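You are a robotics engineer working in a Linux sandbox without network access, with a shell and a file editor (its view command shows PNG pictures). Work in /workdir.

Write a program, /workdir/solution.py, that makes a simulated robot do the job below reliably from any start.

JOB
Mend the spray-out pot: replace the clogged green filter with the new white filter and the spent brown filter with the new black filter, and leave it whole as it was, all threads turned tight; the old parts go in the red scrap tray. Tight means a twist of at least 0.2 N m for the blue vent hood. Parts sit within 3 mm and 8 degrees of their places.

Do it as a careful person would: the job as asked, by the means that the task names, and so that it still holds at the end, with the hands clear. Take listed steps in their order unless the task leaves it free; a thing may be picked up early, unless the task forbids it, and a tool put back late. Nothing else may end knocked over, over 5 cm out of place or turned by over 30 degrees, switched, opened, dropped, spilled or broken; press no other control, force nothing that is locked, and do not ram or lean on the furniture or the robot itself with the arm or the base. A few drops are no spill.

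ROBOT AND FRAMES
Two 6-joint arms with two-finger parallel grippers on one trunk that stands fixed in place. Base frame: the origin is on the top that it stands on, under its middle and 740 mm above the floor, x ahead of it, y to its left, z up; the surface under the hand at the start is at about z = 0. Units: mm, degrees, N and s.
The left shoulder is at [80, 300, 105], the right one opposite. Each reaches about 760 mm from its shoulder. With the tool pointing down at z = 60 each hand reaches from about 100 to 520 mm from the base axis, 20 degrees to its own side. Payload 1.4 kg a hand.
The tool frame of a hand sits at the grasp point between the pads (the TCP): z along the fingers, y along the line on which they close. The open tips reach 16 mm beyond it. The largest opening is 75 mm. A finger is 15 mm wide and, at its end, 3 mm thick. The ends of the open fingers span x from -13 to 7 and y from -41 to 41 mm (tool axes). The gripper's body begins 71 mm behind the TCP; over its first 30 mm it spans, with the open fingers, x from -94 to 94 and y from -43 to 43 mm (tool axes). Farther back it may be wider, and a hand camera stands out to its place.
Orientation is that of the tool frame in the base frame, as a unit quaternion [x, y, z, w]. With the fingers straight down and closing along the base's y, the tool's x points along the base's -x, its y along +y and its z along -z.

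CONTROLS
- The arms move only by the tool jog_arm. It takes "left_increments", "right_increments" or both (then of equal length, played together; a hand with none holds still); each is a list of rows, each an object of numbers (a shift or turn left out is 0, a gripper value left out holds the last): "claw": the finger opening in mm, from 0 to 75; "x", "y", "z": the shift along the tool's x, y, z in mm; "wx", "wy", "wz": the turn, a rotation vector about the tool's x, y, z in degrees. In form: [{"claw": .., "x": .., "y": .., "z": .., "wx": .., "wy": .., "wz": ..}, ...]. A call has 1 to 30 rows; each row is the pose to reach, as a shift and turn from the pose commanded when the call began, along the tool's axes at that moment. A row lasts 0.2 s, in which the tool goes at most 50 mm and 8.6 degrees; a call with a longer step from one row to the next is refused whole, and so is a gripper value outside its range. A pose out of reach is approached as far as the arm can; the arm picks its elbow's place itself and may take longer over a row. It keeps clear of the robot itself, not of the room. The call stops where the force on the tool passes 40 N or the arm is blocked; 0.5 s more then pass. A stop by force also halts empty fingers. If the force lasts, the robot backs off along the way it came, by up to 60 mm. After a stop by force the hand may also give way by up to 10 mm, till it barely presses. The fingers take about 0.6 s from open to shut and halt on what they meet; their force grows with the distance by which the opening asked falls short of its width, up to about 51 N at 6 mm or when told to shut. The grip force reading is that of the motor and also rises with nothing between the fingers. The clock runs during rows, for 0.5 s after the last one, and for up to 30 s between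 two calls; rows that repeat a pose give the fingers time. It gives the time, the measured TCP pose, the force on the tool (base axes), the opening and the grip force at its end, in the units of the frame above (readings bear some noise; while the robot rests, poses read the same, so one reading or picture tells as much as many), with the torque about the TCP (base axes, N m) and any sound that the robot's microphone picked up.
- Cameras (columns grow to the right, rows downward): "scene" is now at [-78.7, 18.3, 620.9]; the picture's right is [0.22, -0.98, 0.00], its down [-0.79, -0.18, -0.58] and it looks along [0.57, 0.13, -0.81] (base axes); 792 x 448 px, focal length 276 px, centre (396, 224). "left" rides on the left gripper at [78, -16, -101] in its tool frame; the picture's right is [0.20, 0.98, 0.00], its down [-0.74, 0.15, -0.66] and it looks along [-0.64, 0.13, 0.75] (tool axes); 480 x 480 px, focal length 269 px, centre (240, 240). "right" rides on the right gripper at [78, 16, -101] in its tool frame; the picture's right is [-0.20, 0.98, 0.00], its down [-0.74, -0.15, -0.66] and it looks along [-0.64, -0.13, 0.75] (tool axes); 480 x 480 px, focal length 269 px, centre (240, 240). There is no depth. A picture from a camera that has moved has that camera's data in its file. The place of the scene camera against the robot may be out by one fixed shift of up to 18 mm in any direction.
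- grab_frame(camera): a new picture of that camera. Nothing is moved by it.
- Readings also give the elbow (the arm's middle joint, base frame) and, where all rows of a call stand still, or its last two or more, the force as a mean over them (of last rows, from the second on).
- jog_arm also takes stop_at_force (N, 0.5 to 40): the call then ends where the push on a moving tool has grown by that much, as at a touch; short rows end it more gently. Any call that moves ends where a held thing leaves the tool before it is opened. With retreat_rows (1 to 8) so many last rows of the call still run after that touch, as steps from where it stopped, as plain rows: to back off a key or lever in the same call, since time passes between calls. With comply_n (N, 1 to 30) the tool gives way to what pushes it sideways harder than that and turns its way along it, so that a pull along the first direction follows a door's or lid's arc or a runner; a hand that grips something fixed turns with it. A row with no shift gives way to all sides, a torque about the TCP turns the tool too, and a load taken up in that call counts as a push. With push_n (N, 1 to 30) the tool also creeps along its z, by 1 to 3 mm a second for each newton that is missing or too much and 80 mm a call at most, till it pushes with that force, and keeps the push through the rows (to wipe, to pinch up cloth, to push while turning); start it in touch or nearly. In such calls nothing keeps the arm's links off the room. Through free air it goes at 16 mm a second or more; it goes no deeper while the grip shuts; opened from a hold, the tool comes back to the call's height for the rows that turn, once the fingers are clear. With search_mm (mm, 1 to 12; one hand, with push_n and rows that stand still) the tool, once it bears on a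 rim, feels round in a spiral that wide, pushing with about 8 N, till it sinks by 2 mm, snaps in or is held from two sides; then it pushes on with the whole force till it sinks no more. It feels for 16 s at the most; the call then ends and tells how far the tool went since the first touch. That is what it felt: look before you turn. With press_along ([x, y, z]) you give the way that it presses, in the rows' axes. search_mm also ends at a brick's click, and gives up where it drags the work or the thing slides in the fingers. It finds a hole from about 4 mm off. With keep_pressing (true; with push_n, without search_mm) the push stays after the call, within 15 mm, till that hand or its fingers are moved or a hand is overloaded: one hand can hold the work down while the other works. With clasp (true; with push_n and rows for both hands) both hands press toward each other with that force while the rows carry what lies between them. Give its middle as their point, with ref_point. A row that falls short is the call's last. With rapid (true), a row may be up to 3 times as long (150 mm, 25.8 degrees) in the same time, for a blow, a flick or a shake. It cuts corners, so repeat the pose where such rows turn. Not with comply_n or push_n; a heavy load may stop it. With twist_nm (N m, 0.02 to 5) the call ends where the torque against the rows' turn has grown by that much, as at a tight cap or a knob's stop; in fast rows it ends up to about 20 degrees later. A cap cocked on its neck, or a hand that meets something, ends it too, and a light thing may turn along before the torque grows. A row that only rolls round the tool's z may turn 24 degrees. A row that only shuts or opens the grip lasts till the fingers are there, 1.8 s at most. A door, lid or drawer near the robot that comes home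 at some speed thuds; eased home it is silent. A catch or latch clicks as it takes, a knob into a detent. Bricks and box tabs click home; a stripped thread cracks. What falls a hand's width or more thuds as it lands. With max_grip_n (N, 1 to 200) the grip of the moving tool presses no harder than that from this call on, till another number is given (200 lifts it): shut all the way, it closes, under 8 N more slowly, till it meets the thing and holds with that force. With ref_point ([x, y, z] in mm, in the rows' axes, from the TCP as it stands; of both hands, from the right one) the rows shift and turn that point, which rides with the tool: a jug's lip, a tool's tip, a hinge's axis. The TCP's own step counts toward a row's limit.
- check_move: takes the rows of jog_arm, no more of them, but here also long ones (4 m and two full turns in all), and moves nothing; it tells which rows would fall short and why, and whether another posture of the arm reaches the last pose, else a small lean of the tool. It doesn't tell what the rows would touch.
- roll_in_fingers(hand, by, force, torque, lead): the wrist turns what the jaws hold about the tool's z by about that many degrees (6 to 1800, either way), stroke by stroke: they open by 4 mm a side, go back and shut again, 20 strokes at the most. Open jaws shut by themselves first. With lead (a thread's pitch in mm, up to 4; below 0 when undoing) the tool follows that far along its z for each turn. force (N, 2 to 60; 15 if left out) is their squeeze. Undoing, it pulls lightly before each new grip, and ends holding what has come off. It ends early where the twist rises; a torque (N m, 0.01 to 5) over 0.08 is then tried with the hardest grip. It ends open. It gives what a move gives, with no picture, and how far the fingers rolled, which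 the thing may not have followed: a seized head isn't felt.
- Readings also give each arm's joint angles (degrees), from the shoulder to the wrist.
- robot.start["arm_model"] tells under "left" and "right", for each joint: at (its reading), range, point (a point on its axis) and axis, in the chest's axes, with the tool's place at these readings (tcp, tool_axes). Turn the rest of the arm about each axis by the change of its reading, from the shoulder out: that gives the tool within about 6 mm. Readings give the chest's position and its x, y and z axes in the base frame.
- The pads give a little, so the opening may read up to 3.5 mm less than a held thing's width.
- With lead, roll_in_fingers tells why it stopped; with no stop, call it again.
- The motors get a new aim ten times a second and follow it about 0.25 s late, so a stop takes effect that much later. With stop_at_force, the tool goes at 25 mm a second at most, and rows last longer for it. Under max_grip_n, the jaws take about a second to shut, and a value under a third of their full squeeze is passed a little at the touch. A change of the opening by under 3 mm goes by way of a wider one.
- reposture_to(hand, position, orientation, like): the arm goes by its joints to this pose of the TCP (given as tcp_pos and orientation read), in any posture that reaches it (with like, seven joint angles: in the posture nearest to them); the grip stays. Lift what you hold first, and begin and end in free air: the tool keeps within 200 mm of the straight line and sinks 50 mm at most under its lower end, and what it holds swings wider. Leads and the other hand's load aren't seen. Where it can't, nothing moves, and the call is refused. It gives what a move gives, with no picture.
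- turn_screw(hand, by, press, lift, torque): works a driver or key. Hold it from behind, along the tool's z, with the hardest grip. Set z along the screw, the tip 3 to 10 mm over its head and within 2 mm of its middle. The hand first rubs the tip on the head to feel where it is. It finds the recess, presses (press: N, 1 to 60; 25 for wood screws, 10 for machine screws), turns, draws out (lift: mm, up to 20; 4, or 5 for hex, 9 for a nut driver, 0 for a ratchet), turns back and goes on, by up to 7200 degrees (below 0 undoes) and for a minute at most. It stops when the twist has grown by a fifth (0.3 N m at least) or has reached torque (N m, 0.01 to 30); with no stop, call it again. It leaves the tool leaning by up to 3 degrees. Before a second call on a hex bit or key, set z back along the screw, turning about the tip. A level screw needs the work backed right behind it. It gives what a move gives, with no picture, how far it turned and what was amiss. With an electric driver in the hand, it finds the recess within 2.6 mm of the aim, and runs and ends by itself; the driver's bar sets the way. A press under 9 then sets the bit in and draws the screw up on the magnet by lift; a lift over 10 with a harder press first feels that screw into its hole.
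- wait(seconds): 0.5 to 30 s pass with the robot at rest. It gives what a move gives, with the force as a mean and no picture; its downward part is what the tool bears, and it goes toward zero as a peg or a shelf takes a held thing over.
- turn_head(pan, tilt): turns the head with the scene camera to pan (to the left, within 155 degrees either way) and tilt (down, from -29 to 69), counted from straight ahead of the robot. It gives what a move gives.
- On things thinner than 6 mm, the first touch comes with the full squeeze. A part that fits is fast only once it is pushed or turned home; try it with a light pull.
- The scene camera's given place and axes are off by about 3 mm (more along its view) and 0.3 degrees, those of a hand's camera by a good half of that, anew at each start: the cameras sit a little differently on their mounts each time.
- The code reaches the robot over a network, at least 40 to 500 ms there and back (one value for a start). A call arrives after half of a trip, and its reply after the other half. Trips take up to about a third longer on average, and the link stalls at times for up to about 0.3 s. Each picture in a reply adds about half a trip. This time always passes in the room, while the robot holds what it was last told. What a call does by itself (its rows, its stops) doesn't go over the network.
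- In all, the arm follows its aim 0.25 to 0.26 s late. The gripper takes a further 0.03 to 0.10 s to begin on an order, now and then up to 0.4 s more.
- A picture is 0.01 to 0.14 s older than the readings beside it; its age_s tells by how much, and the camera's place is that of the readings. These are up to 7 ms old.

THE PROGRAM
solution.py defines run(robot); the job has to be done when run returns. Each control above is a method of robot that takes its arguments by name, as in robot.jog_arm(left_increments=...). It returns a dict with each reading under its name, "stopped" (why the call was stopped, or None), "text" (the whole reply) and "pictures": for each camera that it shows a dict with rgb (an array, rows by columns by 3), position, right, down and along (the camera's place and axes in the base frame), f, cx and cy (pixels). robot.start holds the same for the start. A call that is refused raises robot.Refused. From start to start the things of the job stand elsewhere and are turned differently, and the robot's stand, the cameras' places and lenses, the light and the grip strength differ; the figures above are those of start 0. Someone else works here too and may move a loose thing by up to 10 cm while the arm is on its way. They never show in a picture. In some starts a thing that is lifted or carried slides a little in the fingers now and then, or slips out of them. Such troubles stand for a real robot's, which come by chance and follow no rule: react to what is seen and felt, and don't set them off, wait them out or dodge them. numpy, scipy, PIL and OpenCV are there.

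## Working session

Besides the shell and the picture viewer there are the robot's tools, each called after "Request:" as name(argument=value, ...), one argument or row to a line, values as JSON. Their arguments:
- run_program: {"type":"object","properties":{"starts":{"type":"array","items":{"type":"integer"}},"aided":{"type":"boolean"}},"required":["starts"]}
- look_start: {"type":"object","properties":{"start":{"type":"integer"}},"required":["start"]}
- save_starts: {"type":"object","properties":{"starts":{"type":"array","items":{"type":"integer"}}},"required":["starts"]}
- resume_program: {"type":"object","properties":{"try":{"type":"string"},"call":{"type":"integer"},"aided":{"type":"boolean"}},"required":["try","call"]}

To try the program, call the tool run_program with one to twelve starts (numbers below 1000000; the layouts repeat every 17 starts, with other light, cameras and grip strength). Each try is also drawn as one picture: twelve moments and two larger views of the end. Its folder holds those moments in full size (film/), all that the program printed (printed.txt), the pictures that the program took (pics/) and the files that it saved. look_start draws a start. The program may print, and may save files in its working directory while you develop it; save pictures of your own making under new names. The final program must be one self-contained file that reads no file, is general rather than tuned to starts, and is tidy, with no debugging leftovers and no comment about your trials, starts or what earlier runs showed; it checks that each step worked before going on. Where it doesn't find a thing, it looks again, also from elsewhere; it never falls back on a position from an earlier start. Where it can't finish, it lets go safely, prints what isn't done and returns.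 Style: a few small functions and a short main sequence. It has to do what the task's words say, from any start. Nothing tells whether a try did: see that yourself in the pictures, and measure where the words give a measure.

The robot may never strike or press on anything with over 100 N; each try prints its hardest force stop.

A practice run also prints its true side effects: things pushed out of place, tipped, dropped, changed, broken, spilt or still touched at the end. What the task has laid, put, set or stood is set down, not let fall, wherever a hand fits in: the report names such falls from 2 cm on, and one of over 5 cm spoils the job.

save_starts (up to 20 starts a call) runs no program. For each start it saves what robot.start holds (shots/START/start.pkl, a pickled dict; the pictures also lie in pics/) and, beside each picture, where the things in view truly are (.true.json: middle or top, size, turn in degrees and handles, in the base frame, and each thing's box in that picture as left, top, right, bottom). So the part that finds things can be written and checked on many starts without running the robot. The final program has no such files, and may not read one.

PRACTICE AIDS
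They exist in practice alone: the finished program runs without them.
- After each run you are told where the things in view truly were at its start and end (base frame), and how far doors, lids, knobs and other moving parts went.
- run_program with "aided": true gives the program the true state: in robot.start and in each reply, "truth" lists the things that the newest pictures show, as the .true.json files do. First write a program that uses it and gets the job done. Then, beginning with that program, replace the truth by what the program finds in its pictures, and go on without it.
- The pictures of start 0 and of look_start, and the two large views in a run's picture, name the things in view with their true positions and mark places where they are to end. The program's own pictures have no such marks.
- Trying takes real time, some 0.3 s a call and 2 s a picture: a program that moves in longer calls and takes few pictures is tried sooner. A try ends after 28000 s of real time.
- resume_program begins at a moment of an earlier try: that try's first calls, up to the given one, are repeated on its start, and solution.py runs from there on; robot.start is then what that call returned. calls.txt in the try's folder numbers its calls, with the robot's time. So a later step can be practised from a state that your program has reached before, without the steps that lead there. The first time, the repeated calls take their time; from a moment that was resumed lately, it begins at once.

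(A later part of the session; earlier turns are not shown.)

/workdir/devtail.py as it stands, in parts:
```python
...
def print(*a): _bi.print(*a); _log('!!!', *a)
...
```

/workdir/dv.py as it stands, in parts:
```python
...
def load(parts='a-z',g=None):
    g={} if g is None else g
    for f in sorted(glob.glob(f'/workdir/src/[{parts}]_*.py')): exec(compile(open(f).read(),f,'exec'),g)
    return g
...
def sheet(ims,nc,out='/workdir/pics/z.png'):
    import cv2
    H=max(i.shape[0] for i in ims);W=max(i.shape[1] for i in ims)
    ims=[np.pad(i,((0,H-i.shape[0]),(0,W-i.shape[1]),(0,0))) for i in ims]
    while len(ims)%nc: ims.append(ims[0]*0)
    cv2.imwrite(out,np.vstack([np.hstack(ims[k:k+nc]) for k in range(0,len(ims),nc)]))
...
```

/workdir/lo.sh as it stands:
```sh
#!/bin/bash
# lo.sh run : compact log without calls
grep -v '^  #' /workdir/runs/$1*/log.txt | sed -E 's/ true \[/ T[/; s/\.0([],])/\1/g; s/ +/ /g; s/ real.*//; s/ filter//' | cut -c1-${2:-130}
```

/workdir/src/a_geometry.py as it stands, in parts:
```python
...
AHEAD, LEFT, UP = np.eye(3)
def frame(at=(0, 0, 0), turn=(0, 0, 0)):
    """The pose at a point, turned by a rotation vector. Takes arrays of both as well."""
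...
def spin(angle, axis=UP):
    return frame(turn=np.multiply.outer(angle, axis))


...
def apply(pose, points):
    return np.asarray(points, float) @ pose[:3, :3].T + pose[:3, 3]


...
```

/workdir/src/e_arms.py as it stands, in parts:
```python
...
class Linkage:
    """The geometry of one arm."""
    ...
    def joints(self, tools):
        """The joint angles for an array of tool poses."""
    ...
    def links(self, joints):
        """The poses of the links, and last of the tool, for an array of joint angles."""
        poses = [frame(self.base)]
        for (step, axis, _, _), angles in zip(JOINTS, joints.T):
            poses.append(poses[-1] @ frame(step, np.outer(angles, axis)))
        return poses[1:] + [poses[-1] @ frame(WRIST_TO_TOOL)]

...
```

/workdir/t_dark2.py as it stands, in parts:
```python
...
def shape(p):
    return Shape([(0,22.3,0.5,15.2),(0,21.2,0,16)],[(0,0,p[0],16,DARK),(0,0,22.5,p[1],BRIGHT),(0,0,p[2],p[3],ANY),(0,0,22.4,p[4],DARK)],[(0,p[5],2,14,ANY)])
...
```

Request:
run_program(
  starts=[2,13,16,11],
  aided=true,
)

```text
start 2: the program ran to its end; ended at 279 s after 167 calls; force stops 0; side effects: none; picture: runs/016_start2/film.png
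truly, at the start (base frame, mm): spray-out pot middle [146.0, 151.0, 71.0], turned -165.0 degrees; white filter middle [372.0, 370.0, 8.0], turned 135.0 degrees; black filter middle [259.0, 294.0, 17.0], turned 165.0 degrees; blue vent hood middle [110.0, 141.0, 121.0], turned -165.0 degrees; scrap tray top [169.0, -66.0, 4.0], turned -58.0 degrees; red bead middle [268.0, -308.0, 7.0], turned -89.0 degrees; filter board middle [204.0, 353.0, 7.0], turned -87.0 degrees; spray-out pot leaflet middle [476.0, 53.0, 133.0], turned -100.0 degrees; red scrap tray middle [169.0, -66.0, 11.0], turned -58.0 degrees
truly, at the end (base frame, mm): spray-out pot middle [143.0, 152.0, 71.0], turned -166.0 degrees; white filter middle [372.0, 370.0, 8.0], turned 135.0 degrees; black filter middle [259.0, 294.0, 17.0], turned 165.0 degrees; blue vent hood middle [321.0, 62.0, 23.0], turned 8.0 degrees; clogged green filter middle [108.0, 144.0, 114.0], turned -166.0 degrees; spent brown filter middle [83.0, -130.0, 8.0], turned 173.0 degrees; scrap tray top [169.0, -66.0, 4.0], turned -58.0 degrees; red bead middle [268.0, -308.0, 7.0], turned -89.0 degrees; filter board middle [204.0, 353.0, 7.0], turned -87.0 degrees; red scrap tray middle [169.0, -66.0, 11.0], turned -58.0 degrees; spray-out pot leaflet middle [476.0, 53.0, 133.0], turned -100.0 degrees
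no hand can get at the scrap tray
the right hand was held up on its way
the right hand was held up on its way
the right hand was held up on its way
the right hand was held up on its way
the right hand was held up on its way
Not done: scrap the brown filter, scrap the green filter, fit the white filter, fit the black filter, screw the hood on tight

start 13: the program ran to its end; ended at 479 s after 402 calls; force stops 0; side effects: none; picture: runs/016_start13/film.png
truly, at the start (base frame, mm): spray-out pot middle [201.0, -30.0, 71.0], turned -37.0 degrees; white filter middle [403.0, 388.0, 8.0], turned 49.0 degrees; black filter middle [153.0, 256.0, 8.0], turned -154.0 degrees; blue vent hood middle [231.0, -53.0, 121.0], turned -37.0 degrees; scrap tray top [280.0, -252.0, 4.0], turned -98.0 degrees; filter board middle [267.0, 227.0, 7.0], turned -97.0 degrees; red scrap tray middle [280.0, -252.0, 11.0], turned -98.0 degrees; red bead middle [318.0, -458.0, 7.0], turned -89.0 degrees; spray-out pot leaflet middle [508.0, 93.0, 133.0], turned -80.0 degrees
truly, at the end (base frame, mm): spray-out pot middle [202.0, -32.0, 71.0], turned -35.0 degrees; white filter middle [233.0, -54.0, 114.0], turned -27.0 degrees; black filter middle [153.0, 256.0, 8.0], turned -154.0 degrees; blue vent hood middle [95.0, -117.0, 23.0], turned 86.0 degrees; clogged green filter middle [273.0, -289.0, 12.0], turned -25.0 degrees; spent brown filter middle [284.0, -217.0, 12.0], turned -56.0 degrees; scrap tray top [280.0, -252.0, 4.0], turned -98.0 degrees; red scrap tray middle [280.0, -252.0, 11.0], turned -98.0 degrees; filter board middle [267.0, 227.0, 7.0], turned -97.0 degrees; red bead middle [318.0, -458.0, 7.0], turned -89.0 degrees; spray-out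 pot leaflet middle [508.0, 93.0, 133.0], turned -80.0 degrees; brass key peg middle [-42.0, -118.0, 11.0], turned -89.0 degrees
there is no room for a hand with the black filter
there is no room for a hand with the black filter
there is no room for a hand with the black filter
there is no room for a hand with the black filter
there is no room for a hand with the black filter
there is no room for a hand with the black filter
Not done: fit the black filter, screw the hood on tight

start 16: the program ran to its end; ended at 761 s after 419 calls; force stops 0; side effects: none; picture: runs/016_start16/film.png
truly, at the start (base frame, mm): spray-out pot middle [248.0, -90.0, 71.0], turned -68.0 degrees; white filter middle [168.0, 70.0, 17.0], turned 128.0 degrees; black filter middle [127.0, 208.0, 13.0], turned -162.0 degrees; blue vent hood middle [262.0, -125.0, 121.0], turned -68.0 degrees; scrap tray top [413.0, -321.0, 4.0], turned -81.0 degrees; red scrap tray middle [413.0, -321.0, 11.0], turned -81.0 degrees; red bead middle [619.0, -382.0, 7.0], turned -44.0 degrees; spray-out pot leaflet middle [439.0, 78.0, 133.0], turned -39.0 degrees; filter board middle [103.0, 110.0, 7.0], turned -48.0 degrees
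truly, at the end (base frame, mm): spray-out pot middle [248.0, -90.0, 71.0], turned -67.0 degrees; white filter middle [262.0, -124.0, 114.0], turned 126.0 degrees; black filter middle [263.0, -125.0, 130.0], turned 92.0 degrees; blue vent hood middle [262.0, -125.0, 121.0], turned 65.0 degrees; clogged green filter middle [417.0, -362.0, 12.0], turned -163.0 degrees; spent brown filter middle [410.0, -283.0, 12.0], turned -65.0 degrees; scrap tray top [412.0, -320.0, 4.0], turned -81.0 degrees; red scrap tray middle [412.0, -320.0, 11.0], turned -81.0 degrees; spray-out pot leaflet middle [453.0, 96.0, 133.0], turned -45.0 degrees; filter board middle [103.0, 110.0, 7.0], turned -48.0 degrees; red bead middle [619.0, -382.0, 7.0], turned -44.0 degrees
no hand can get at the scrap tray
no hand can get at the scrap tray
there is no room for a hand with the black filter
The pot is mended.

start 11: the program ran to its end; ended at 564 s after 296 calls; force stops 0; side effects: none; picture: runs/016_start11/film.png
truly, at the start (base frame, mm): spray-out pot middle [190.0, -16.0, 71.0], turned -143.0 degrees; white filter middle [354.0, 174.0, 8.0], turned -3.0 degrees; black filter middle [164.0, 228.0, 17.0], turned 156.0 degrees; blue vent hood middle [160.0, -39.0, 121.0], turned -143.0 degrees; scrap tray top [226.0, -259.0, 4.0], turned -78.0 degrees; spray-out pot leaflet middle [498.0, -149.0, 133.0], turned -95.0 degrees; red scrap tray middle [226.0, -259.0, 11.0], turned -78.0 degrees; filter board middle [214.0, 195.0, 7.0], turned -93.0 degrees
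truly, at the end (base frame, mm): spray-out pot middle [214.0, 29.0, 71.0], turned -135.0 degrees; blue vent hood middle [187.0, 3.0, 121.0], turned 26.0 degrees; clogged green filter middle [227.0, -297.0, 12.0], turned 129.0 degrees; spent brown filter middle [218.0, -225.0, 12.0], turned -136.0 degrees; scrap tray top [226.0, -259.0, 4.0], turned -78.0 degrees; red scrap tray middle [226.0, -259.0, 11.0], turned -78.0 degrees; filter board middle [214.0, 195.0, 7.0], turned -93.0 degrees; red bead middle [268.0, -508.0, 7.0], turned -89.0 degrees; spray-out pot leaflet middle [498.0, -149.0, 133.0], turned -95.0 degrees; brass key peg middle [-92.0, -168.0, 11.0], turned -89.0 degrees
The pot is mended.
```

```bash
cd /workdir; ./lo.sh 016_start2 170 | tail -n +22 | grep -v "hood m=" | head -70
```

```text
 v6 #12 pot m=0.57 [ 93.3 129.5 106.4] t[-0.8 -0.4] h-167 T[146, 151, 71] yaw -165.0 tilt 0
 v20 #78 pot m=0.70 [ 89.8 131.6 106.9] t[-1.1 -0.3] h-169 T[143, 152, 71] yaw -166.0 tilt 0
 held hood at [-0. 0. -0.] lean 24.0 side -0.0
 held hood at [ 0.7 0.1 -0.7] lean 24.4 side -0.2
 v21 #80 pot m=0.75 [ 91.2 128.9 107.2] t[-1. -0.4] h-165 T[143, 152, 71] yaw -166.0 tilt 0
== free_hands [] #80
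== put_down ['free spot'] #82
 approach left lean 24 heading -30 rel 15 to [300. 60. 0.]
 held hood at [ 1. 0.5 -0.5] lean 24.1 side -0.5
== bring ['brown', 'scrap tray'] #91
== pick_up ['brown'] #91
 approach left lean 20 heading -80 rel 0 to [ 91.1 129.2 123.2]
 v25 #94 pot m=0.63 [ 92.3 125.5 106.2] t[-1.1 -0.1] h-160 T[143, 152, 71] yaw -166.0 tilt 0
 slack left [ 0. 2.4 1.1 3.7 -0.6 0.2] pot [ 92. 127.6 106. ] t[-0.6 -0.1] h-160
 v26 #97 pot m=0.63 [ 91.3 131.1 105.7] t[-0.6 -0.1] h-164 T[143, 152, 71] yaw -166.0 tilt 0
 v27 #99 pot m=0.65 [ 90.8 131.8 105.3] t[-0.4 -0. ] h-164 T[143, 152, 71] yaw -166.0 tilt 0
 held brown at [-0. -0. -0.] lean 20.0 side -0.0
== put_down ['scrap tray'] #101
 approach left lean 20 heading -61 rel 15 to [147. -46.3 4. ]
 v28 #104 held brown m=0.69 [143.9 -42.9 67.5] t[0.8 0.8] h-61 T[163, -37, 80] yaw -148.0 tilt 1 tones [-240. 68. -54.] rim -114
 held brown at [ 2.8 -0.3 -1.9] lean 20.7 side 0.1
 v28 #104 scrap tray m=-1.00 [147.5 -70. 0. ] t[0. 0.] h120 T[169, -66, 11] yaw -58.0 tilt 0
 approach left lean 20 heading -75 rel 0 to [ 165.5 -101.2 4. ]
 v29 #107 held brown m=0.69 [ 166. -100. 67.1] t[ 0.1 -0.1] h-75 T[185, -93, 81] yaw -161.0 tilt 1 tones [-228. 68. -50.] rim -95
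 held brown at [ 2. -0.2 -1.3] lean 20.4 side 0.1
 v29 #107 scrap tray m=-1.00 [147.5 -70. 0. ] t[0. 0.] h120 T[169, -66, 11] yaw -58.0 tilt 0
 approach left lean 20 heading -63 rel 15 to [129.5 -38.8 4. ]
 v30 #110 held brown m=0.68 [128.1 -33.9 64.7] t[1.5 0.1] h-64 T[149, -27, 77] yaw -151.0 tilt 2 tones [-237. 68. -52.] rim -151
 held brown at [ 2.8 -0.3 -1.1] lean 20.8 side -0.3
 v30 #110 scrap tray m=-1.00 [142.5 -67.5 0. ] t[0. 0.] h120 T[169, -66, 11] yaw -58.0 tilt 0
 approach left lean 20 heading -76 rel 0 to [160.5 -98.7 4. ]
 v31 #113 held brown m=0.69 [160.4 -97.8 68. ] t[-0.5 0.2] h-75 T[180, -91, 82] yaw -162.0 tilt 0 tones [-232. 68. -50.] rim -100
 held brown at [ 2.2 -0. -1.5] lean 20.6 side -0.0
 v31 #113 scrap tray m=-1.00 [147.5 -70. 0. ] t[0. 0.] h120 T[169, -66, 11] yaw -58.0 tilt 0
 approach left lean 20 heading -63 rel 15 to [129.5 -38.8 4. ]
 v32 #116 held brown m=0.68 [127.1 -35.1 65.4] t[1.5 0.3] h-64 T[148, -28, 77] yaw -150.0 tilt 2 tones [-235. 68. -59.] rim -135
 held brown at [ 2.3 -0.3 -1.5] lean 20.9 side -0.3
 v32 #116 scrap tray m=-1.00 [142.5 -67.5 0. ] t[0. 0.] h120 T[169, -66, 11] yaw -58.0 tilt 0
!!! no hand can get at the scrap tray
== free_hands [] #116
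== put_down ['free spot'] #117
 check left no: [ 60.6 -139.9 19.1] lean 21 rel -45 n22 (row 22: the arm would meet the robot's body; short by 22.0 mm and 0.0 degrees; no clear p
 check left no: [ 60.6 -139.7 19.1] lean 21 rel -30 n22 (row 22: the arm would meet the robot's body; short by 18.0 mm and 0.0 degrees; no clear p
 check left no: [ 60.6 -140.1 19.1] lean 21 rel -60 n22 (row 22: the arm would meet the robot's body; short by 24.0 mm and 0.0 degrees; no clear p
 check left no: [ 60.6 -140.2 19.1] lean 21 rel -75 n22 (row 22: the arm would meet the robot's body; short by 27.0 mm and 0.0 degrees; no clear p
 check left no: [ 60.5 -140.4 19.1] lean 21 rel -90 n22 (row 21: the arm would meet the robot's body; short by 3.0 mm and 0.0 degrees; no clear po
 approach left lean 21 heading -105 rel -15 to [ 60. -140. 0.]
 v34 #125 held brown m=0.71 [ 61.1 -142.3 63.3] t[0.1 0.4] h-104 T[84, -133, 75] yaw 173.0 tilt 1 tones [-163. 52. -58.] rim -113
 held brown at [ 1.9 -0.3 -1.7] lean 21.1 side 0.6
 v35 #131 brown m=0.71 [ 59. -141.4 -3.4] t[-0.5 0.9] h-105 T[83, -130, 8] yaw 173.0 tilt 0 tones [-123. 50. -67.] rim -36
== bring ['brown', 'scrap tray'] #131
== pick_up ['brown'] #131
 check right no: [ 57.2 -143.4 16.4] lean 19 rel -46 n22 (row 22: the arm would meet the robot's body; short by 19.0 mm and 0.0 degrees; no clear p
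 TEXT the right forearm leant on something, up to 81 N | hardest press of base, trunk or arm so far: 80 N | stops so far: 1
 STOP stopped in row 9 (right hand): the arm was blocked (forearm on something outside); the commanded pose is now the measured one stopped in row 9 (right hand): the arm
!!! the right hand was held up on its way
== free_hands [] #135
 TEXT hardest press of base, trunk or arm so far: 80 N | stops so far: 1
== bring ['brown', 'scrap tray'] #136
== pick_up ['brown'] #136
 check right no: [ 56. -144.6 15.9] lean 27 rel -46 n22 (row 22: the arm would meet the robot's body; short by 25.0 mm and 0.0 degrees; no clear p
 check right no: [ 56.6 -144. 16.2] lean 23 rel -46 n22 (row 22: the arm would meet the robot's body; short by 20.0 mm and 0.0 degrees; no clear p
 check right no: [ 55.4 -145.2 15.6] lean 31 rel -47 n22 (row 21: the arm would meet the robot's body; short by 5.0 mm and 0.0 degrees; no clear po
 check right no: [ 55.2 -143.7 15.9] lean 27 rel -61 n22 (row 21: the arm would meet the robot's body; short by 12.0 mm and 0.0 degrees; no clear p
 check right no: [ 57.2 -143.4 16.4] lean 19 rel -46 n22 (row 22: the arm would meet the robot's body; short by 14.0 mm and 0.0 degrees; no clear p
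 check right no: [ 56. -143.2 16.2] lean 23 rel -61 n22 (row 21: the arm would meet the robot's body; short by 9.0 mm and 0.0 degrees; no clear po
 TEXT the right forearm leant on something, up to 26 N | hardest press of base, trunk or arm so far: 80 N | stops so far: 2
 STOP stopped in row 2 (right hand): the arm was blocked (forearm on something outside); the commanded pose is now the measured one stopped in row 2 (right hand): the arm
!!! the right hand was held up on its way
== free_hands [] #144
```

```bash
cd /workdir; ./lo.sh 016_start13 150 | grep -A45 "pick_up \['black" | head -52; grep slack runs/016_start13/log.txt | cut -c1-70
```

```text
== pick_up ['black'] #155
 check left no: [156.7 247.4 27. ] lean 12 rel 60 n22 (row 21: the arm would meet the robot's body; short by 37.0 mm and 1.0 degrees; no clear p
 check left no: [158.4 251.6 26.4] lean 24 rel -61 n22 (row 20: the arm would meet the robot's body; short by 4.0 mm and 0.0 degrees; no clear po
 check left no: [158.5 250.7 26.7] lean 20 rel -61 n22 (row 21: the arm would meet the robot's body; short by 37.0 mm and 0.0 degrees; no clear p
 check left no: [155.9 247. 26.9] lean 16 rel 61 n22 (row 20: the arm would meet the robot's body; short by 4.0 mm and 1.0 degrees; no clear po
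 check left no: [158.4 252.4 26.1] lean 28 rel -61 n22 (row 20: the arm would meet the robot's body; short by 4.0 mm and 1.0 degrees; no clear po
 check left no: [155.2 246.5 26.7] lean 20 rel 62 n22 (row 20: the arm would meet the robot's body; short by 6.0 mm and 2.0 degrees; no clear po
 check left no: [156.5 248. 26.9] lean 12 rel 46 n22 (row 21: the arm would meet the robot's body; short by 18.0 mm and 0.0 degrees; no clear p
 check left no: [156.4 246.3 26.9] lean 15 rel 76 n22 (row 20: the arm would meet the robot's body; short by 6.0 mm and 2.0 degrees; no clear po
 check left no: [157.1 247. 27. ] lean 11 rel 75 n22 (row 20: the arm would meet the robot's body; short by 5.0 mm and 2.0 degrees; no clear po
 check left no: [159.2 251.5 26.4] lean 24 rel -76 n22 (row 20: the arm would meet the robot's body; short by 5.0 mm and 1.0 degrees; no clear po
 check left no: [158.3 253.3 25.8] lean 32 rel -61 n22 (row 20: the arm would meet the robot's body; short by 6.0 mm and 1.0 degrees; no clear po
 check left no: [155.8 245.7 26.7] lean 19 rel 76 n22 (row 20: the arm would meet the robot's body; short by 7.0 mm and 2.0 degrees; no clear po
 check left no: [159. 250.6 26.6] lean 20 rel -76 n22 (row 20: the arm would meet the robot's body; short by 4.0 mm and 1.0 degrees; no clear po
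 check left no: [159.4 252.3 26.1] lean 28 rel -77 n22 (row 20: the arm would meet the robot's body; short by 7.0 mm and 3.0 degrees; no clear po
 check left no: [155.2 245.1 26.5] lean 23 rel 77 n22 (row 20: the arm would meet the robot's body; short by 7.0 mm and 2.0 degrees; no clear po
 check left no: [157.9 250.6 26.7] lean 19 rel -45 n22 (row 21: the arm would meet the robot's body; short by 22.0 mm and 0.0 degrees; no clear p
 check left no: [155.6 247.7 26.8] lean 16 rel 46 n22 (row 21: the arm would meet the robot's body; short by 28.0 mm and 0.0 degrees; no clear p
 check left no: [157.6 251.5 26.5] lean 23 rel -45 n22 (row 21: the arm would meet the robot's body; short by 28.0 mm and 0.0 degrees; no clear p
 check left no: [154.4 246. 26.4] lean 24 rel 62 n22 (row 20: the arm would meet the robot's body; short by 9.0 mm and 2.0 degrees; no clear po
 check left no: [157.1 245.9 26.9] lean 15 rel 90 n22 (row 21: the arm would meet the robot's body; short by 36.0 mm and 0.0 degrees; no clear p
 check left no: [158.3 254.1 25.4] lean 36 rel -61 n22 (row 20: the arm would meet the robot's body; short by 12.0 mm and 5.0 degrees; no clear p
 check left no: [160. 251.2 26.4] lean 25 rel -92 n22 (row 21: the arm would meet the robot's body; short by 36.0 mm and 0.0 degrees; no clear p
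 check left no: [156.6 245.1 26.7] lean 19 rel 91 n22 (row 21: the arm would meet the robot's body; short by 37.0 mm and 1.0 degrees; no clear p
 check left no: [157.8 245.6 26.8] lean 16 rel 105 n22 (row 21: the arm would meet the robot's body; short by 34.0 mm and 0.0 degrees; no clear p
 check left no: [154.6 244.4 26.2] lean 27 rel 77 n22 (row 20: the arm would meet the robot's body; short by 8.0 mm and 3.0 degrees; no clear po
 check left no: [156.2 244.3 26.5] lean 23 rel 91 n22 (row 21: the arm would meet the robot's body; short by 38.0 mm and 0.0 degrees; no clear p
 check left no: [157.5 246.7 27. ] lean 11 rel 90 n22 (row 21: the arm would meet the robot's body; short by 36.0 mm and 0.0 degrees; no clear p
 check left no: [157.4 252.3 26.2] lean 27 rel -45 n22 (row 21: the arm would meet the robot's body; short by 31.0 mm and 0.0 degrees; no clear p
 check left no: [159.5 250.4 26.6] lean 21 rel -92 n22 (row 21: the arm would meet the robot's body; short by 37.0 mm and 0.0 degrees; no clear p
 check left no: [158. 246.5 26.9] lean 12 rel 105 n22 (row 21: the arm would meet the robot's body; short by 36.0 mm and 1.0 degrees; no clear p
 check left no: [154. 243.8 25.8] lean 31 rel 78 n22 (row 20: the arm would meet the robot's body; short by 10.0 mm and 3.0 degrees; no clear p
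 check left no: [153.7 245.6 26.1] lean 28 rel 63 n22 (row 20: the arm would meet the robot's body; short by 11.0 mm and 3.0 degrees; no clear p
 check left no: [157.1 253.1 25.9] lean 31 rel -45 n22 (row 21: the arm would meet the robot's body; short by 35.0 mm and 0.0 degrees; no clear p
 check left no: [153. 245.1 25.8] lean 32 rel 63 n22 (row 20: the arm would meet the robot's body; short by 16.0 mm and 5.0 degrees; no clear p
 check left no: [156.9 253.9 25.5] lean 35 rel -45 n22 (row 20: the arm would meet the robot's body; short by 3.0 mm and 1.0 degrees; no clear po
 check left no: [156.6 254.6 25. ] lean 39 rel -45 n22 (row 20: the arm would meet the robot's body; short by 11.0 mm and 4.0 degrees; no clear p
 check left no: [158.6 248.6 27. ] lean 2 rel 59 n22 (row 21: the arm would meet the robot's body; short by 25.0 mm and 0.0 degrees; no clear p
 check left no: [157.5 247.9 27. ] lean 8 rel 60 n22 (row 21: the arm would meet the robot's body; short by 35.0 mm and 0.0 degrees; no clear p
 check left no: [158.5 249.8 26.8] lean 16 rel -61 n22 (row 21: the arm would meet the robot's body; short by 34.0 mm and 0.0 degrees; no clear p
 check left no: [158.5 248.4 27. ] lean 10 rel -60 n22 (row 21: the arm would meet the robot's body; short by 28.0 mm and 0.0 degrees; no clear p
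!!! there is no room for a hand with the black
== free_hands [] #195
== bring ['black', 'pot'] #196
== pick_up ['black'] #196
 check left no: [156.7 247.4 27. ] lean 12 rel 60 n22 (row 20: the arm would meet the robot's body; short by 7.0 mm and 2.0 degrees; no clear po
 check left no: [158.4 251.6 26.4] lean 24 rel -61 n22 (row 20: the arm would meet the robot's body; short by 7.0 mm and 1.0 degrees; no clear po
 check left no: [158.5 250.7 26.7] lean 20 rel -61 n22 (row 20: the arm would meet the robot's body; short by 7.0 mm and 1.0 degrees; no clear po
 check left no: [155.9 247. 26.9] lean 16 rel 61 n22 (row 20: the arm would meet the robot's body; short by 9.0 mm and 3.0 degrees; no clear po
 check left no: [158.4 252.4 26.1] lean 28 rel -61 n22 (row 20: the arm would meet the robot's body; short by 9.0 mm and 1.0 degrees; no clear po
 check left no: [155.2 246.5 26.7] lean 20 rel 62 n22 (row 20: the arm would meet the robot's body; short by 12.0 mm and 3.0 degrees; no clear p
 check left no: [156.5 248. 26.9] lean 12 rel 46 n22 (row 21: the arm would meet the robot's body; short by 25.0 mm and 0.0 degrees; no clear p
    slack right [-0.   0.   0.  -0.2  0.8 -0.3] pot [237.7 -57.4 106.1
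    slack right [-0.   0.   0.   0.1  0.9 -0.3] pot [238.6 -57.5 106.1
    slack right [ 0.   0.1  0.2 -0.6  1.1 -0.1] pot [241.4 -58.3 107.3
    slack left [ 0.   0.5  0.3 -0.3 -0.4  0.1] pot [233.1 -60.1 106.2]
```

```bash
cd /workdir; grep -B2 "leant" runs/016_start*/log.txt | grep "#" | sed -E 's/ +/ /g' | cut -c1-170 | head -12; ./lo.sh 016_start16 150 | grep -v "^ v" | grep -v "^ held" | cut -c1-140 | awk '/check/{n++; if(n<0)print; next}{if(n)print "   ("n" refused)"; n=0; print}' | sed -n 1,75p; ls runs/016_start2 runs/016_start2/film
```

```text
runs/016_start16/log.txt- v69 #267 black filter m=0.65 [123. 203.3 4.4] t[-10.7 11.4] h-1 true [127.0, 208.0, 13.0] yaw -162.0 tilt 14 tones [-101. -3. 12.] rim -10
runs/016_start16/log.txt- #269 t478 l n4 claw=None p[132.8 208.3 43.3] e[ 0.5 -2.4 0.7] r[-0.1 -0.9 0.5] F[0.5, -3.1, 3.9] T[0.12, -0.05, -0.04] g64.0 
runs/016_start16/log.txt- v70 #270 black filter m=0.68 [122.9 205.2 4.5] t[-10.1 11.6] h-1 true [127.0, 208.0, 13.0] yaw -162.0 tilt 14 tones [-72. -3. 9.] rim 2
runs/016_start16/log.txt- #271 t480 l n2 claw=None p[127.1 209. 23.4] e[-1.2 0.3 -0.1] r[-0.3 0.2 -0.3] F[-0.7, -0.7, 2.9] T[-0.02, -0.04, -0.01] g64.0 
runs/016_start16/log.txt- v71 #272 black filter m=0.67 [122.5 205.5 4.9] t[-10.5 11.6] h-1 true [127.0, 208.0, 13.0] yaw -162.0 tilt 14 tones [-63. -2. 9.] rim 6
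runs/016_start16/log.txt- #273 t484 l n2 claw=0 {'max_grip_n': 15} p[124.4 210.1 23.1] e[-2.7 1.1 -0.3] r[ 0.2 0.6 -0.2] F[1.1, -0.6, 1.4] T[0.05, 0.0, -0.03] g42.8 
runs/016_start2/log.txt- #135 t256 r n12 claw=64 p[ 178.4 -160.5 138.9] e[120.1 -17.4 60.3] r[ 3.3 -1.3 -27.4] F[0.3, 0.1, -1.8] T[0.01, -0.01, -0.05] g64.0 stopped in ro
runs/016_start2/log.txt- #144 t261 r n5 claw=64 p[ 177.1 -159.2 138.1] e[119.3 -15.3 59.7] r[ 0.1 1.5 -26.8] F[2.0, -0.5, 0.5] T[0.01, 0.0, -0.02] g64.0 stopped in row 2 
runs/016_start2/log.txt-== free_hands [] #144 real 416s cpu 55s
runs/016_start2/log.txt- #145 t263 r n2 claw=75 p[ 177.5 -159.2 138.6] e[ 0.4 -0. 0.5] r[ 0.2 -0.1 -0.1] F[-0.2, -1.5, 0.0] T[-0.05, -0.03, 0.0] g75.0 
runs/016_start2/log.txt-== pick_up ['brown filter'] #145 real 417s cpu 55s
runs/016_start2/log.txt- #147 t264 r n5 claw=64 p[ 175.9 -158.8 136.8] e[117.4 -16.7 58.1] r[ 5.5 -4.5 -11.8] F[-0.3, -0.6, -0.8] T[-0.02, -0.01, -0.01] g64.0 stopped in 
== survey [] #0
== take_off_hood [] #4
== unscrew [] #4
 approach right lean 20 heading 41 rel 0 to [ 257.8 -129.3 103.3]
 slack right [ 0. 0.7 0.4 2.1 1.5 -0.6] pot [ 255. -123.5 105.3] t[ 0.6 -0.2] h-70
== free_hands [] #80
== put_down ['free spot'] #82
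 approach right lean 20 heading 47 rel -30 to [ 100. -120. 0.]
== bring ['brown', 'scrap tray'] #91
== pick_up ['brown'] #91
 approach right lean 20 heading 42 rel 0 to [ 255.1 -122.9 122.7]
 slack right [-0. 0.7 0.4 2.4 1.8 -0.7] pot [ 255.3 -124.3 106. ] t[ 0.5 -0.1] h-64
== put_down ['scrap tray'] #101
 approach right lean 20 heading -43 rel -45 to [ 398.7 -287. 4. ]
 approach right lean 20 heading -40 rel -30 to [ 406.3 -360.5 4. ]
 approach right lean 20 heading -43 rel -45 to [ 393.7 -289.5 4. ]
 approach right lean 20 heading -40 rel -30 to [ 406.3 -360.5 4. ]
 approach right lean 20 heading -43 rel -45 to [ 393.7 -289.5 4. ]
!!! no hand can get at the scrap tray
== free_hands [] #116
== put_down ['free spot'] #117
 approach right lean 20 heading 20 rel 0 to [ 440. -160. 0.]
== bring ['brown', 'scrap tray'] #126
== pick_up ['brown'] #126
 approach right lean 20 heading 20 rel 0 to [ 441.5 -158.9 -2.4]
== put_down ['scrap tray'] #138
 approach right lean 20 heading -40 rel -30 to [ 406.3 -360.5 4. ]
 approach right lean 20 heading -44 rel -45 to [ 398.7 -294.2 4. ]
 approach right lean 20 heading -40 rel -30 to [ 408.8 -360.5 4. ]
 approach right lean 20 heading -44 rel -45 to [ 393.7 -292. 4. ]
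 approach right lean 20 heading -40 rel -30 to [ 406.3 -360.5 4. ]
!!! no hand can get at the scrap tray
== free_hands [] #153
== put_down ['free spot'] #154
 approach right lean 19 heading -24 rel -30 to [ 240. -280. 0.]
== bring ['brown', 'scrap tray'] #163
== pick_up ['brown'] #163
 approach right lean 28 heading -23 rel -30 to [ 241.2 -278.5 -0.9]
== put_down ['scrap tray'] #173
 approach right lean 28 heading 46 rel 45 to [ 398.7 -294.2 4. ]
== bring ['green', 'scrap tray'] #182
== pick_up ['green'] #182
 approach right lean 20 heading 57 rel 15 to [ 254.3 -125.4 106.8]
 slack right [ 0. 0.7 0.3 2.6 1.9 -0.6] pot [ 255.5 -125.9 105.9] t[ 0.3 -0. ] h-64
== put_down ['scrap tray'] #192
 approach right lean 20 heading -43 rel -45 to [ 396.2 -287. 4. ]
 approach right lean 20 heading -40 rel -30 to [ 406.3 -360.5 4. ]
 approach right lean 20 heading 47 rel 45 to [ 393.7 -289.5 4. ]
 approach right lean 20 heading -40 rel -30 to [ 406.3 -358. 4. ]
== bring ['white', 'pot'] #210
== pick_up ['white'] #210
 approach right lean 20 heading 59 rel -15 to [167.2 68.1 4.6]
== put_down ['pot'] #222
 approach right lean 20 heading 57 rel 15 to [ 253.9 -125.3 106. ]
 slack right [ 0. 0.7 0.3 2.6 2. -0.6] pot [ 254.7 -126.1 105.8] t[0.2 0.1] h-67
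== put_on_post ['white'] #226
== bring ['black', 'pot'] #235
== pick_up ['black'] #235
   (28 refused)
 approach left lean 0 heading 2 rel 60 to [120.8 204.1 9.3]
 TEXT the left forearm leant on something, up to 11 N
 TEXT the left forearm leant on something, up to 10 N
 TEXT the left forearm leant on something, up to 5 N
== put_down ['pot'] #274
!!! there is no room for a hand with the black
== free_hands [] #274
== put_down ['free spot'] #275
 approach left lean 0 heading -95 rel -15 to [120. -40. 0.]
== bring ['black', 'pot'] #284
== pick_up ['black'] #284
 approach right lean 24 heading 62 rel -15 to [118.5 -41.4 2.2]
== put_down ['pot'] #295
 approach right lean 24 heading 42 rel 0 to [ 255.6 -125.1 121.5]
 slack right [ 0. 0.7 0.4 2.7 1.9 -0.7] pot [ 255.5 -125.6 106.4] t[ 0.3 -0.3] h-61
== put_on_post ['black'] #299
runs/016_start2:
calls.txt
film
film.png
log.txt
ov
pics
printed.txt
solution.py

runs/016_start2/film:
00_0s.png
01_23s.png
02_40s.png
03_63s.png
04_83s.png
05_101s.png
06_120s.png
07_141s.png
08_168s.png
09_210s.png
10_243s.png
11_279s.png
```

View /workdir/runs/016_start2/film.png

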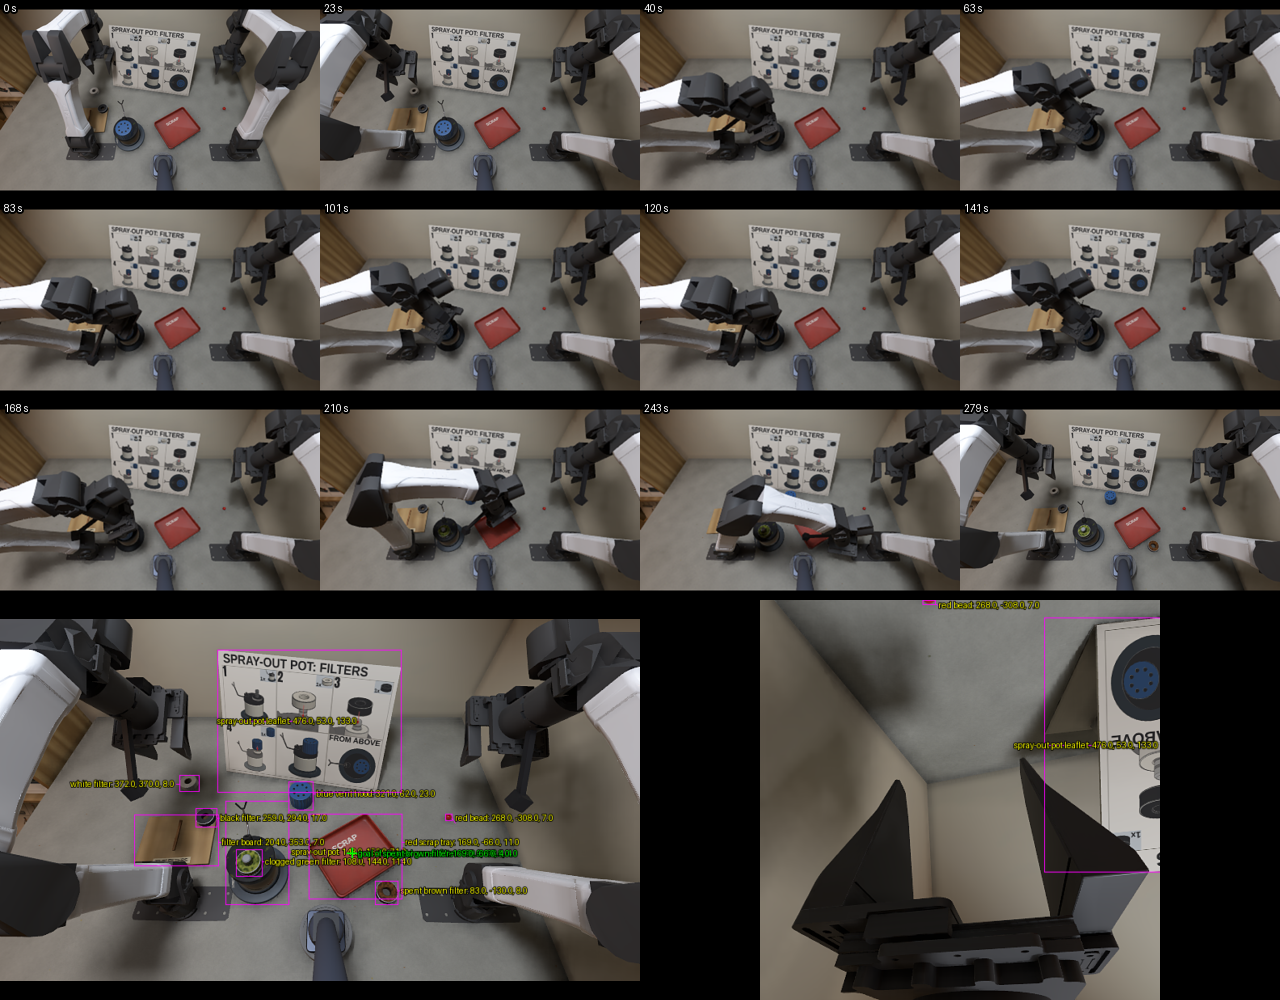

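View /workdir/runs/016_start16/film.png

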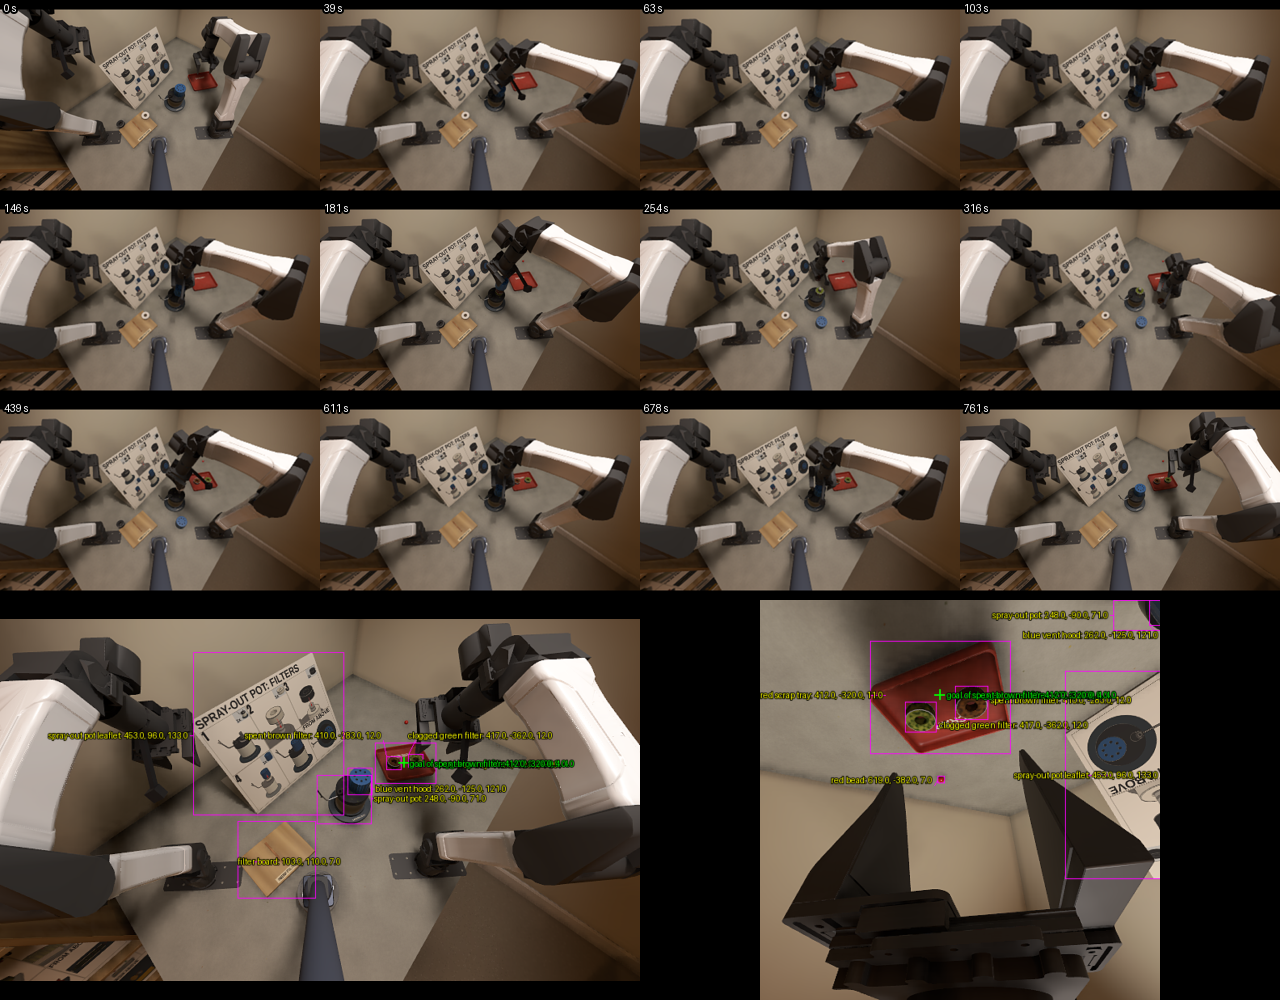

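```bash
cd /workdir; python - <<'E'
from dv import *
load('a-f',globals())
import re
prev=None
for f in sorted(glob.glob('runs/016_start16/ov/*.pkl')):
    t=pickle.load(open(f,'rb'))['truth'].get('spray-out pot leaflet')
    if t and (t['centre'],t['yaw'])!=prev: prev=(t['centre'],t['yaw']); print(f[-7:],prev)
for side,at,hd,lean in (('right',(178.4,-160.5,138.9),None,None),('left',(132.8,208.3,43.3),2,0),('left',(127,209,23),2,0)):
    a=Linkage(side)
    for hd,lean in ([(hd,lean)] if hd is not None else [(35,20),(45,25)]):
        T=frame(at)@spin(hd)@frame(turn=(180-lean)*LEFT); q=a.joints(T[None]); L=a.links(q)
        print(side,q,'elbow',L[2][0,:3,3],'corner',apply(L[2][0],(-60,0,0)),apply(L[2][0],(-60,0,60)))
E
grep -n "^ *13[45]\b\|^ *26[89]\b" runs/016_start2/calls.txt runs/016_start16/calls.txt | cut -c1-250; grep -E "leant" runs/014_start*/log.txt -B1 | grep "#" | sed -E 's/ +/ /g' | cut -c1-110
```

```text
002.pkl ([439.0, 78.0, 133.0], -39.0)
070.pkl ([449.0, 91.0, 133.0], -43.0)
071.pkl ([452.0, 96.0, 133.0], -44.0)
073.pkl ([453.0, 96.0, 133.0], -45.0)
right [[ 51.  -28.3 122.3  66.7   5.4  15.1]] elbow [  -6.1 -381.7  337.6] corner [  -3.4 -378.4  397.5] [  34.2 -331.8  393.2]
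right [[ 50.6 -33.5 125.8  62.8   2.4   5.1]] elbow [ -19.7 -397.1  325.3] corner [ -18.2 -395.3  385.3] [  19.8 -348.9  382.9]
left [[-37.7 -26.5 143.5  63.    0.  -39.7]] elbow [-17.6 359.9 341.3] corner [  4.  343.3 394.8] [ 46.3 310.6 367.6]
left [[-38.9 -26.3 148.2  58.2   0.  -40.9]] elbow [-15.6 361.  341.7] corner [  9.  341.1 392.7] [ 48.7 309.1 361. ]
runs/016_start2/calls.txt:134:134 253.5 s check_move
runs/016_start2/calls.txt:135:135 255.9 s jog_arm
runs/016_start16/calls.txt:134:134 265.6 s grab_frame
runs/016_start16/calls.txt:135:135 267.0 s jog_arm
runs/016_start16/calls.txt:268:268 476.8 s check_move
runs/016_start16/calls.txt:269:269 478.4 s jog_arm
runs/014_start16/log.txt- #147 t327 r n14 claw=64 p[137.4 195.5 99.8] e[13.6 -6.9 6. ] r[-0.4 -0.3 -1.1] F[0.5
runs/014_start16/log.txt- #155 t334 r n6 claw=None p[136.4 197.5 97.7] e[ 23.7 -28.9 58.5] r[-3.3 -1.6 -0.6] F
runs/014_start16/log.txt- #157 t336 r n6 claw=None p[136.4 197.9 96.9] e[ 23.7 -28.5 57.4] r[-3.3 -1.6 -0.6] F
runs/014_start16/log.txt- #161 t344 r n2 claw=0 {'max_grip_n': 15} p[135.1 195.2 95.7] e[-1.2 -2.7 -1.1] r[-0.
runs/014_start16/log.txt- #162 t346 r n2 claw=75 p[135.3 194.7 96.2] e[ 0.2 -0.5 0.5] r[-0.2 0.1 0. ] F[-1.2, 
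runs/014_start16/log.txt- #181 t378 r n7 claw=None p[119.7 219.9 96.6] e[ -3.3 -4.2 -35.6] r[-0.9 1. 0.3] F[-2
runs/014_start16/log.txt- #185 t393 r n5 claw=None p[120.1 222.6 78.2] e[ 0.7 -3.9 19.1] r[-0.6 -0.3 -0.9] F[1
runs/014_start16/log.txt- #203 t424 r n5 claw=None p[119.3 221.3 77. ] e[ 0.1 -5.6 19. ] r[-0.5 -0.2 -0.5] F[2
runs/014_start16/log.txt- #221 t457 r n4 claw=None p[121.2 224.7 79.5] e[ 0.5 -1.3 21. ] r[-0.2 -0.2 -0.7] F[1
runs/014_start16/log.txt- #239 t488 r n5 claw=None p[120.8 222.1 77.1] e[ 3.1 -5.1 18.8] r[-0.2 -0. -0.8] F[2.
```

```bash
cd /workdir; grep leaflet runs/016_start16/log.txt | cut -c1-100; python - <<'E'
from dv import *
load('a-f',globals())
import cv2
ims=[]
for n in (3,68,70,71):
    im=cv2.imread(f'runs/016_start16/ov/{n:03d}.jpg')
    if im is None: continue
    ims.append(im[0:720,250:970] if im.shape[1]>1000 else cv2.resize(im,(720,720)))
sheet(ims,2)
E
```

```text
    v2 #1 leaflet m=0.93 [378.1  -1.2   5.4] t[-0.   0.2] h51 
    v3 #4 leaflet m=0.95 [377.5  -1.3   5.8] t[-0.1  0.3] h51 
```

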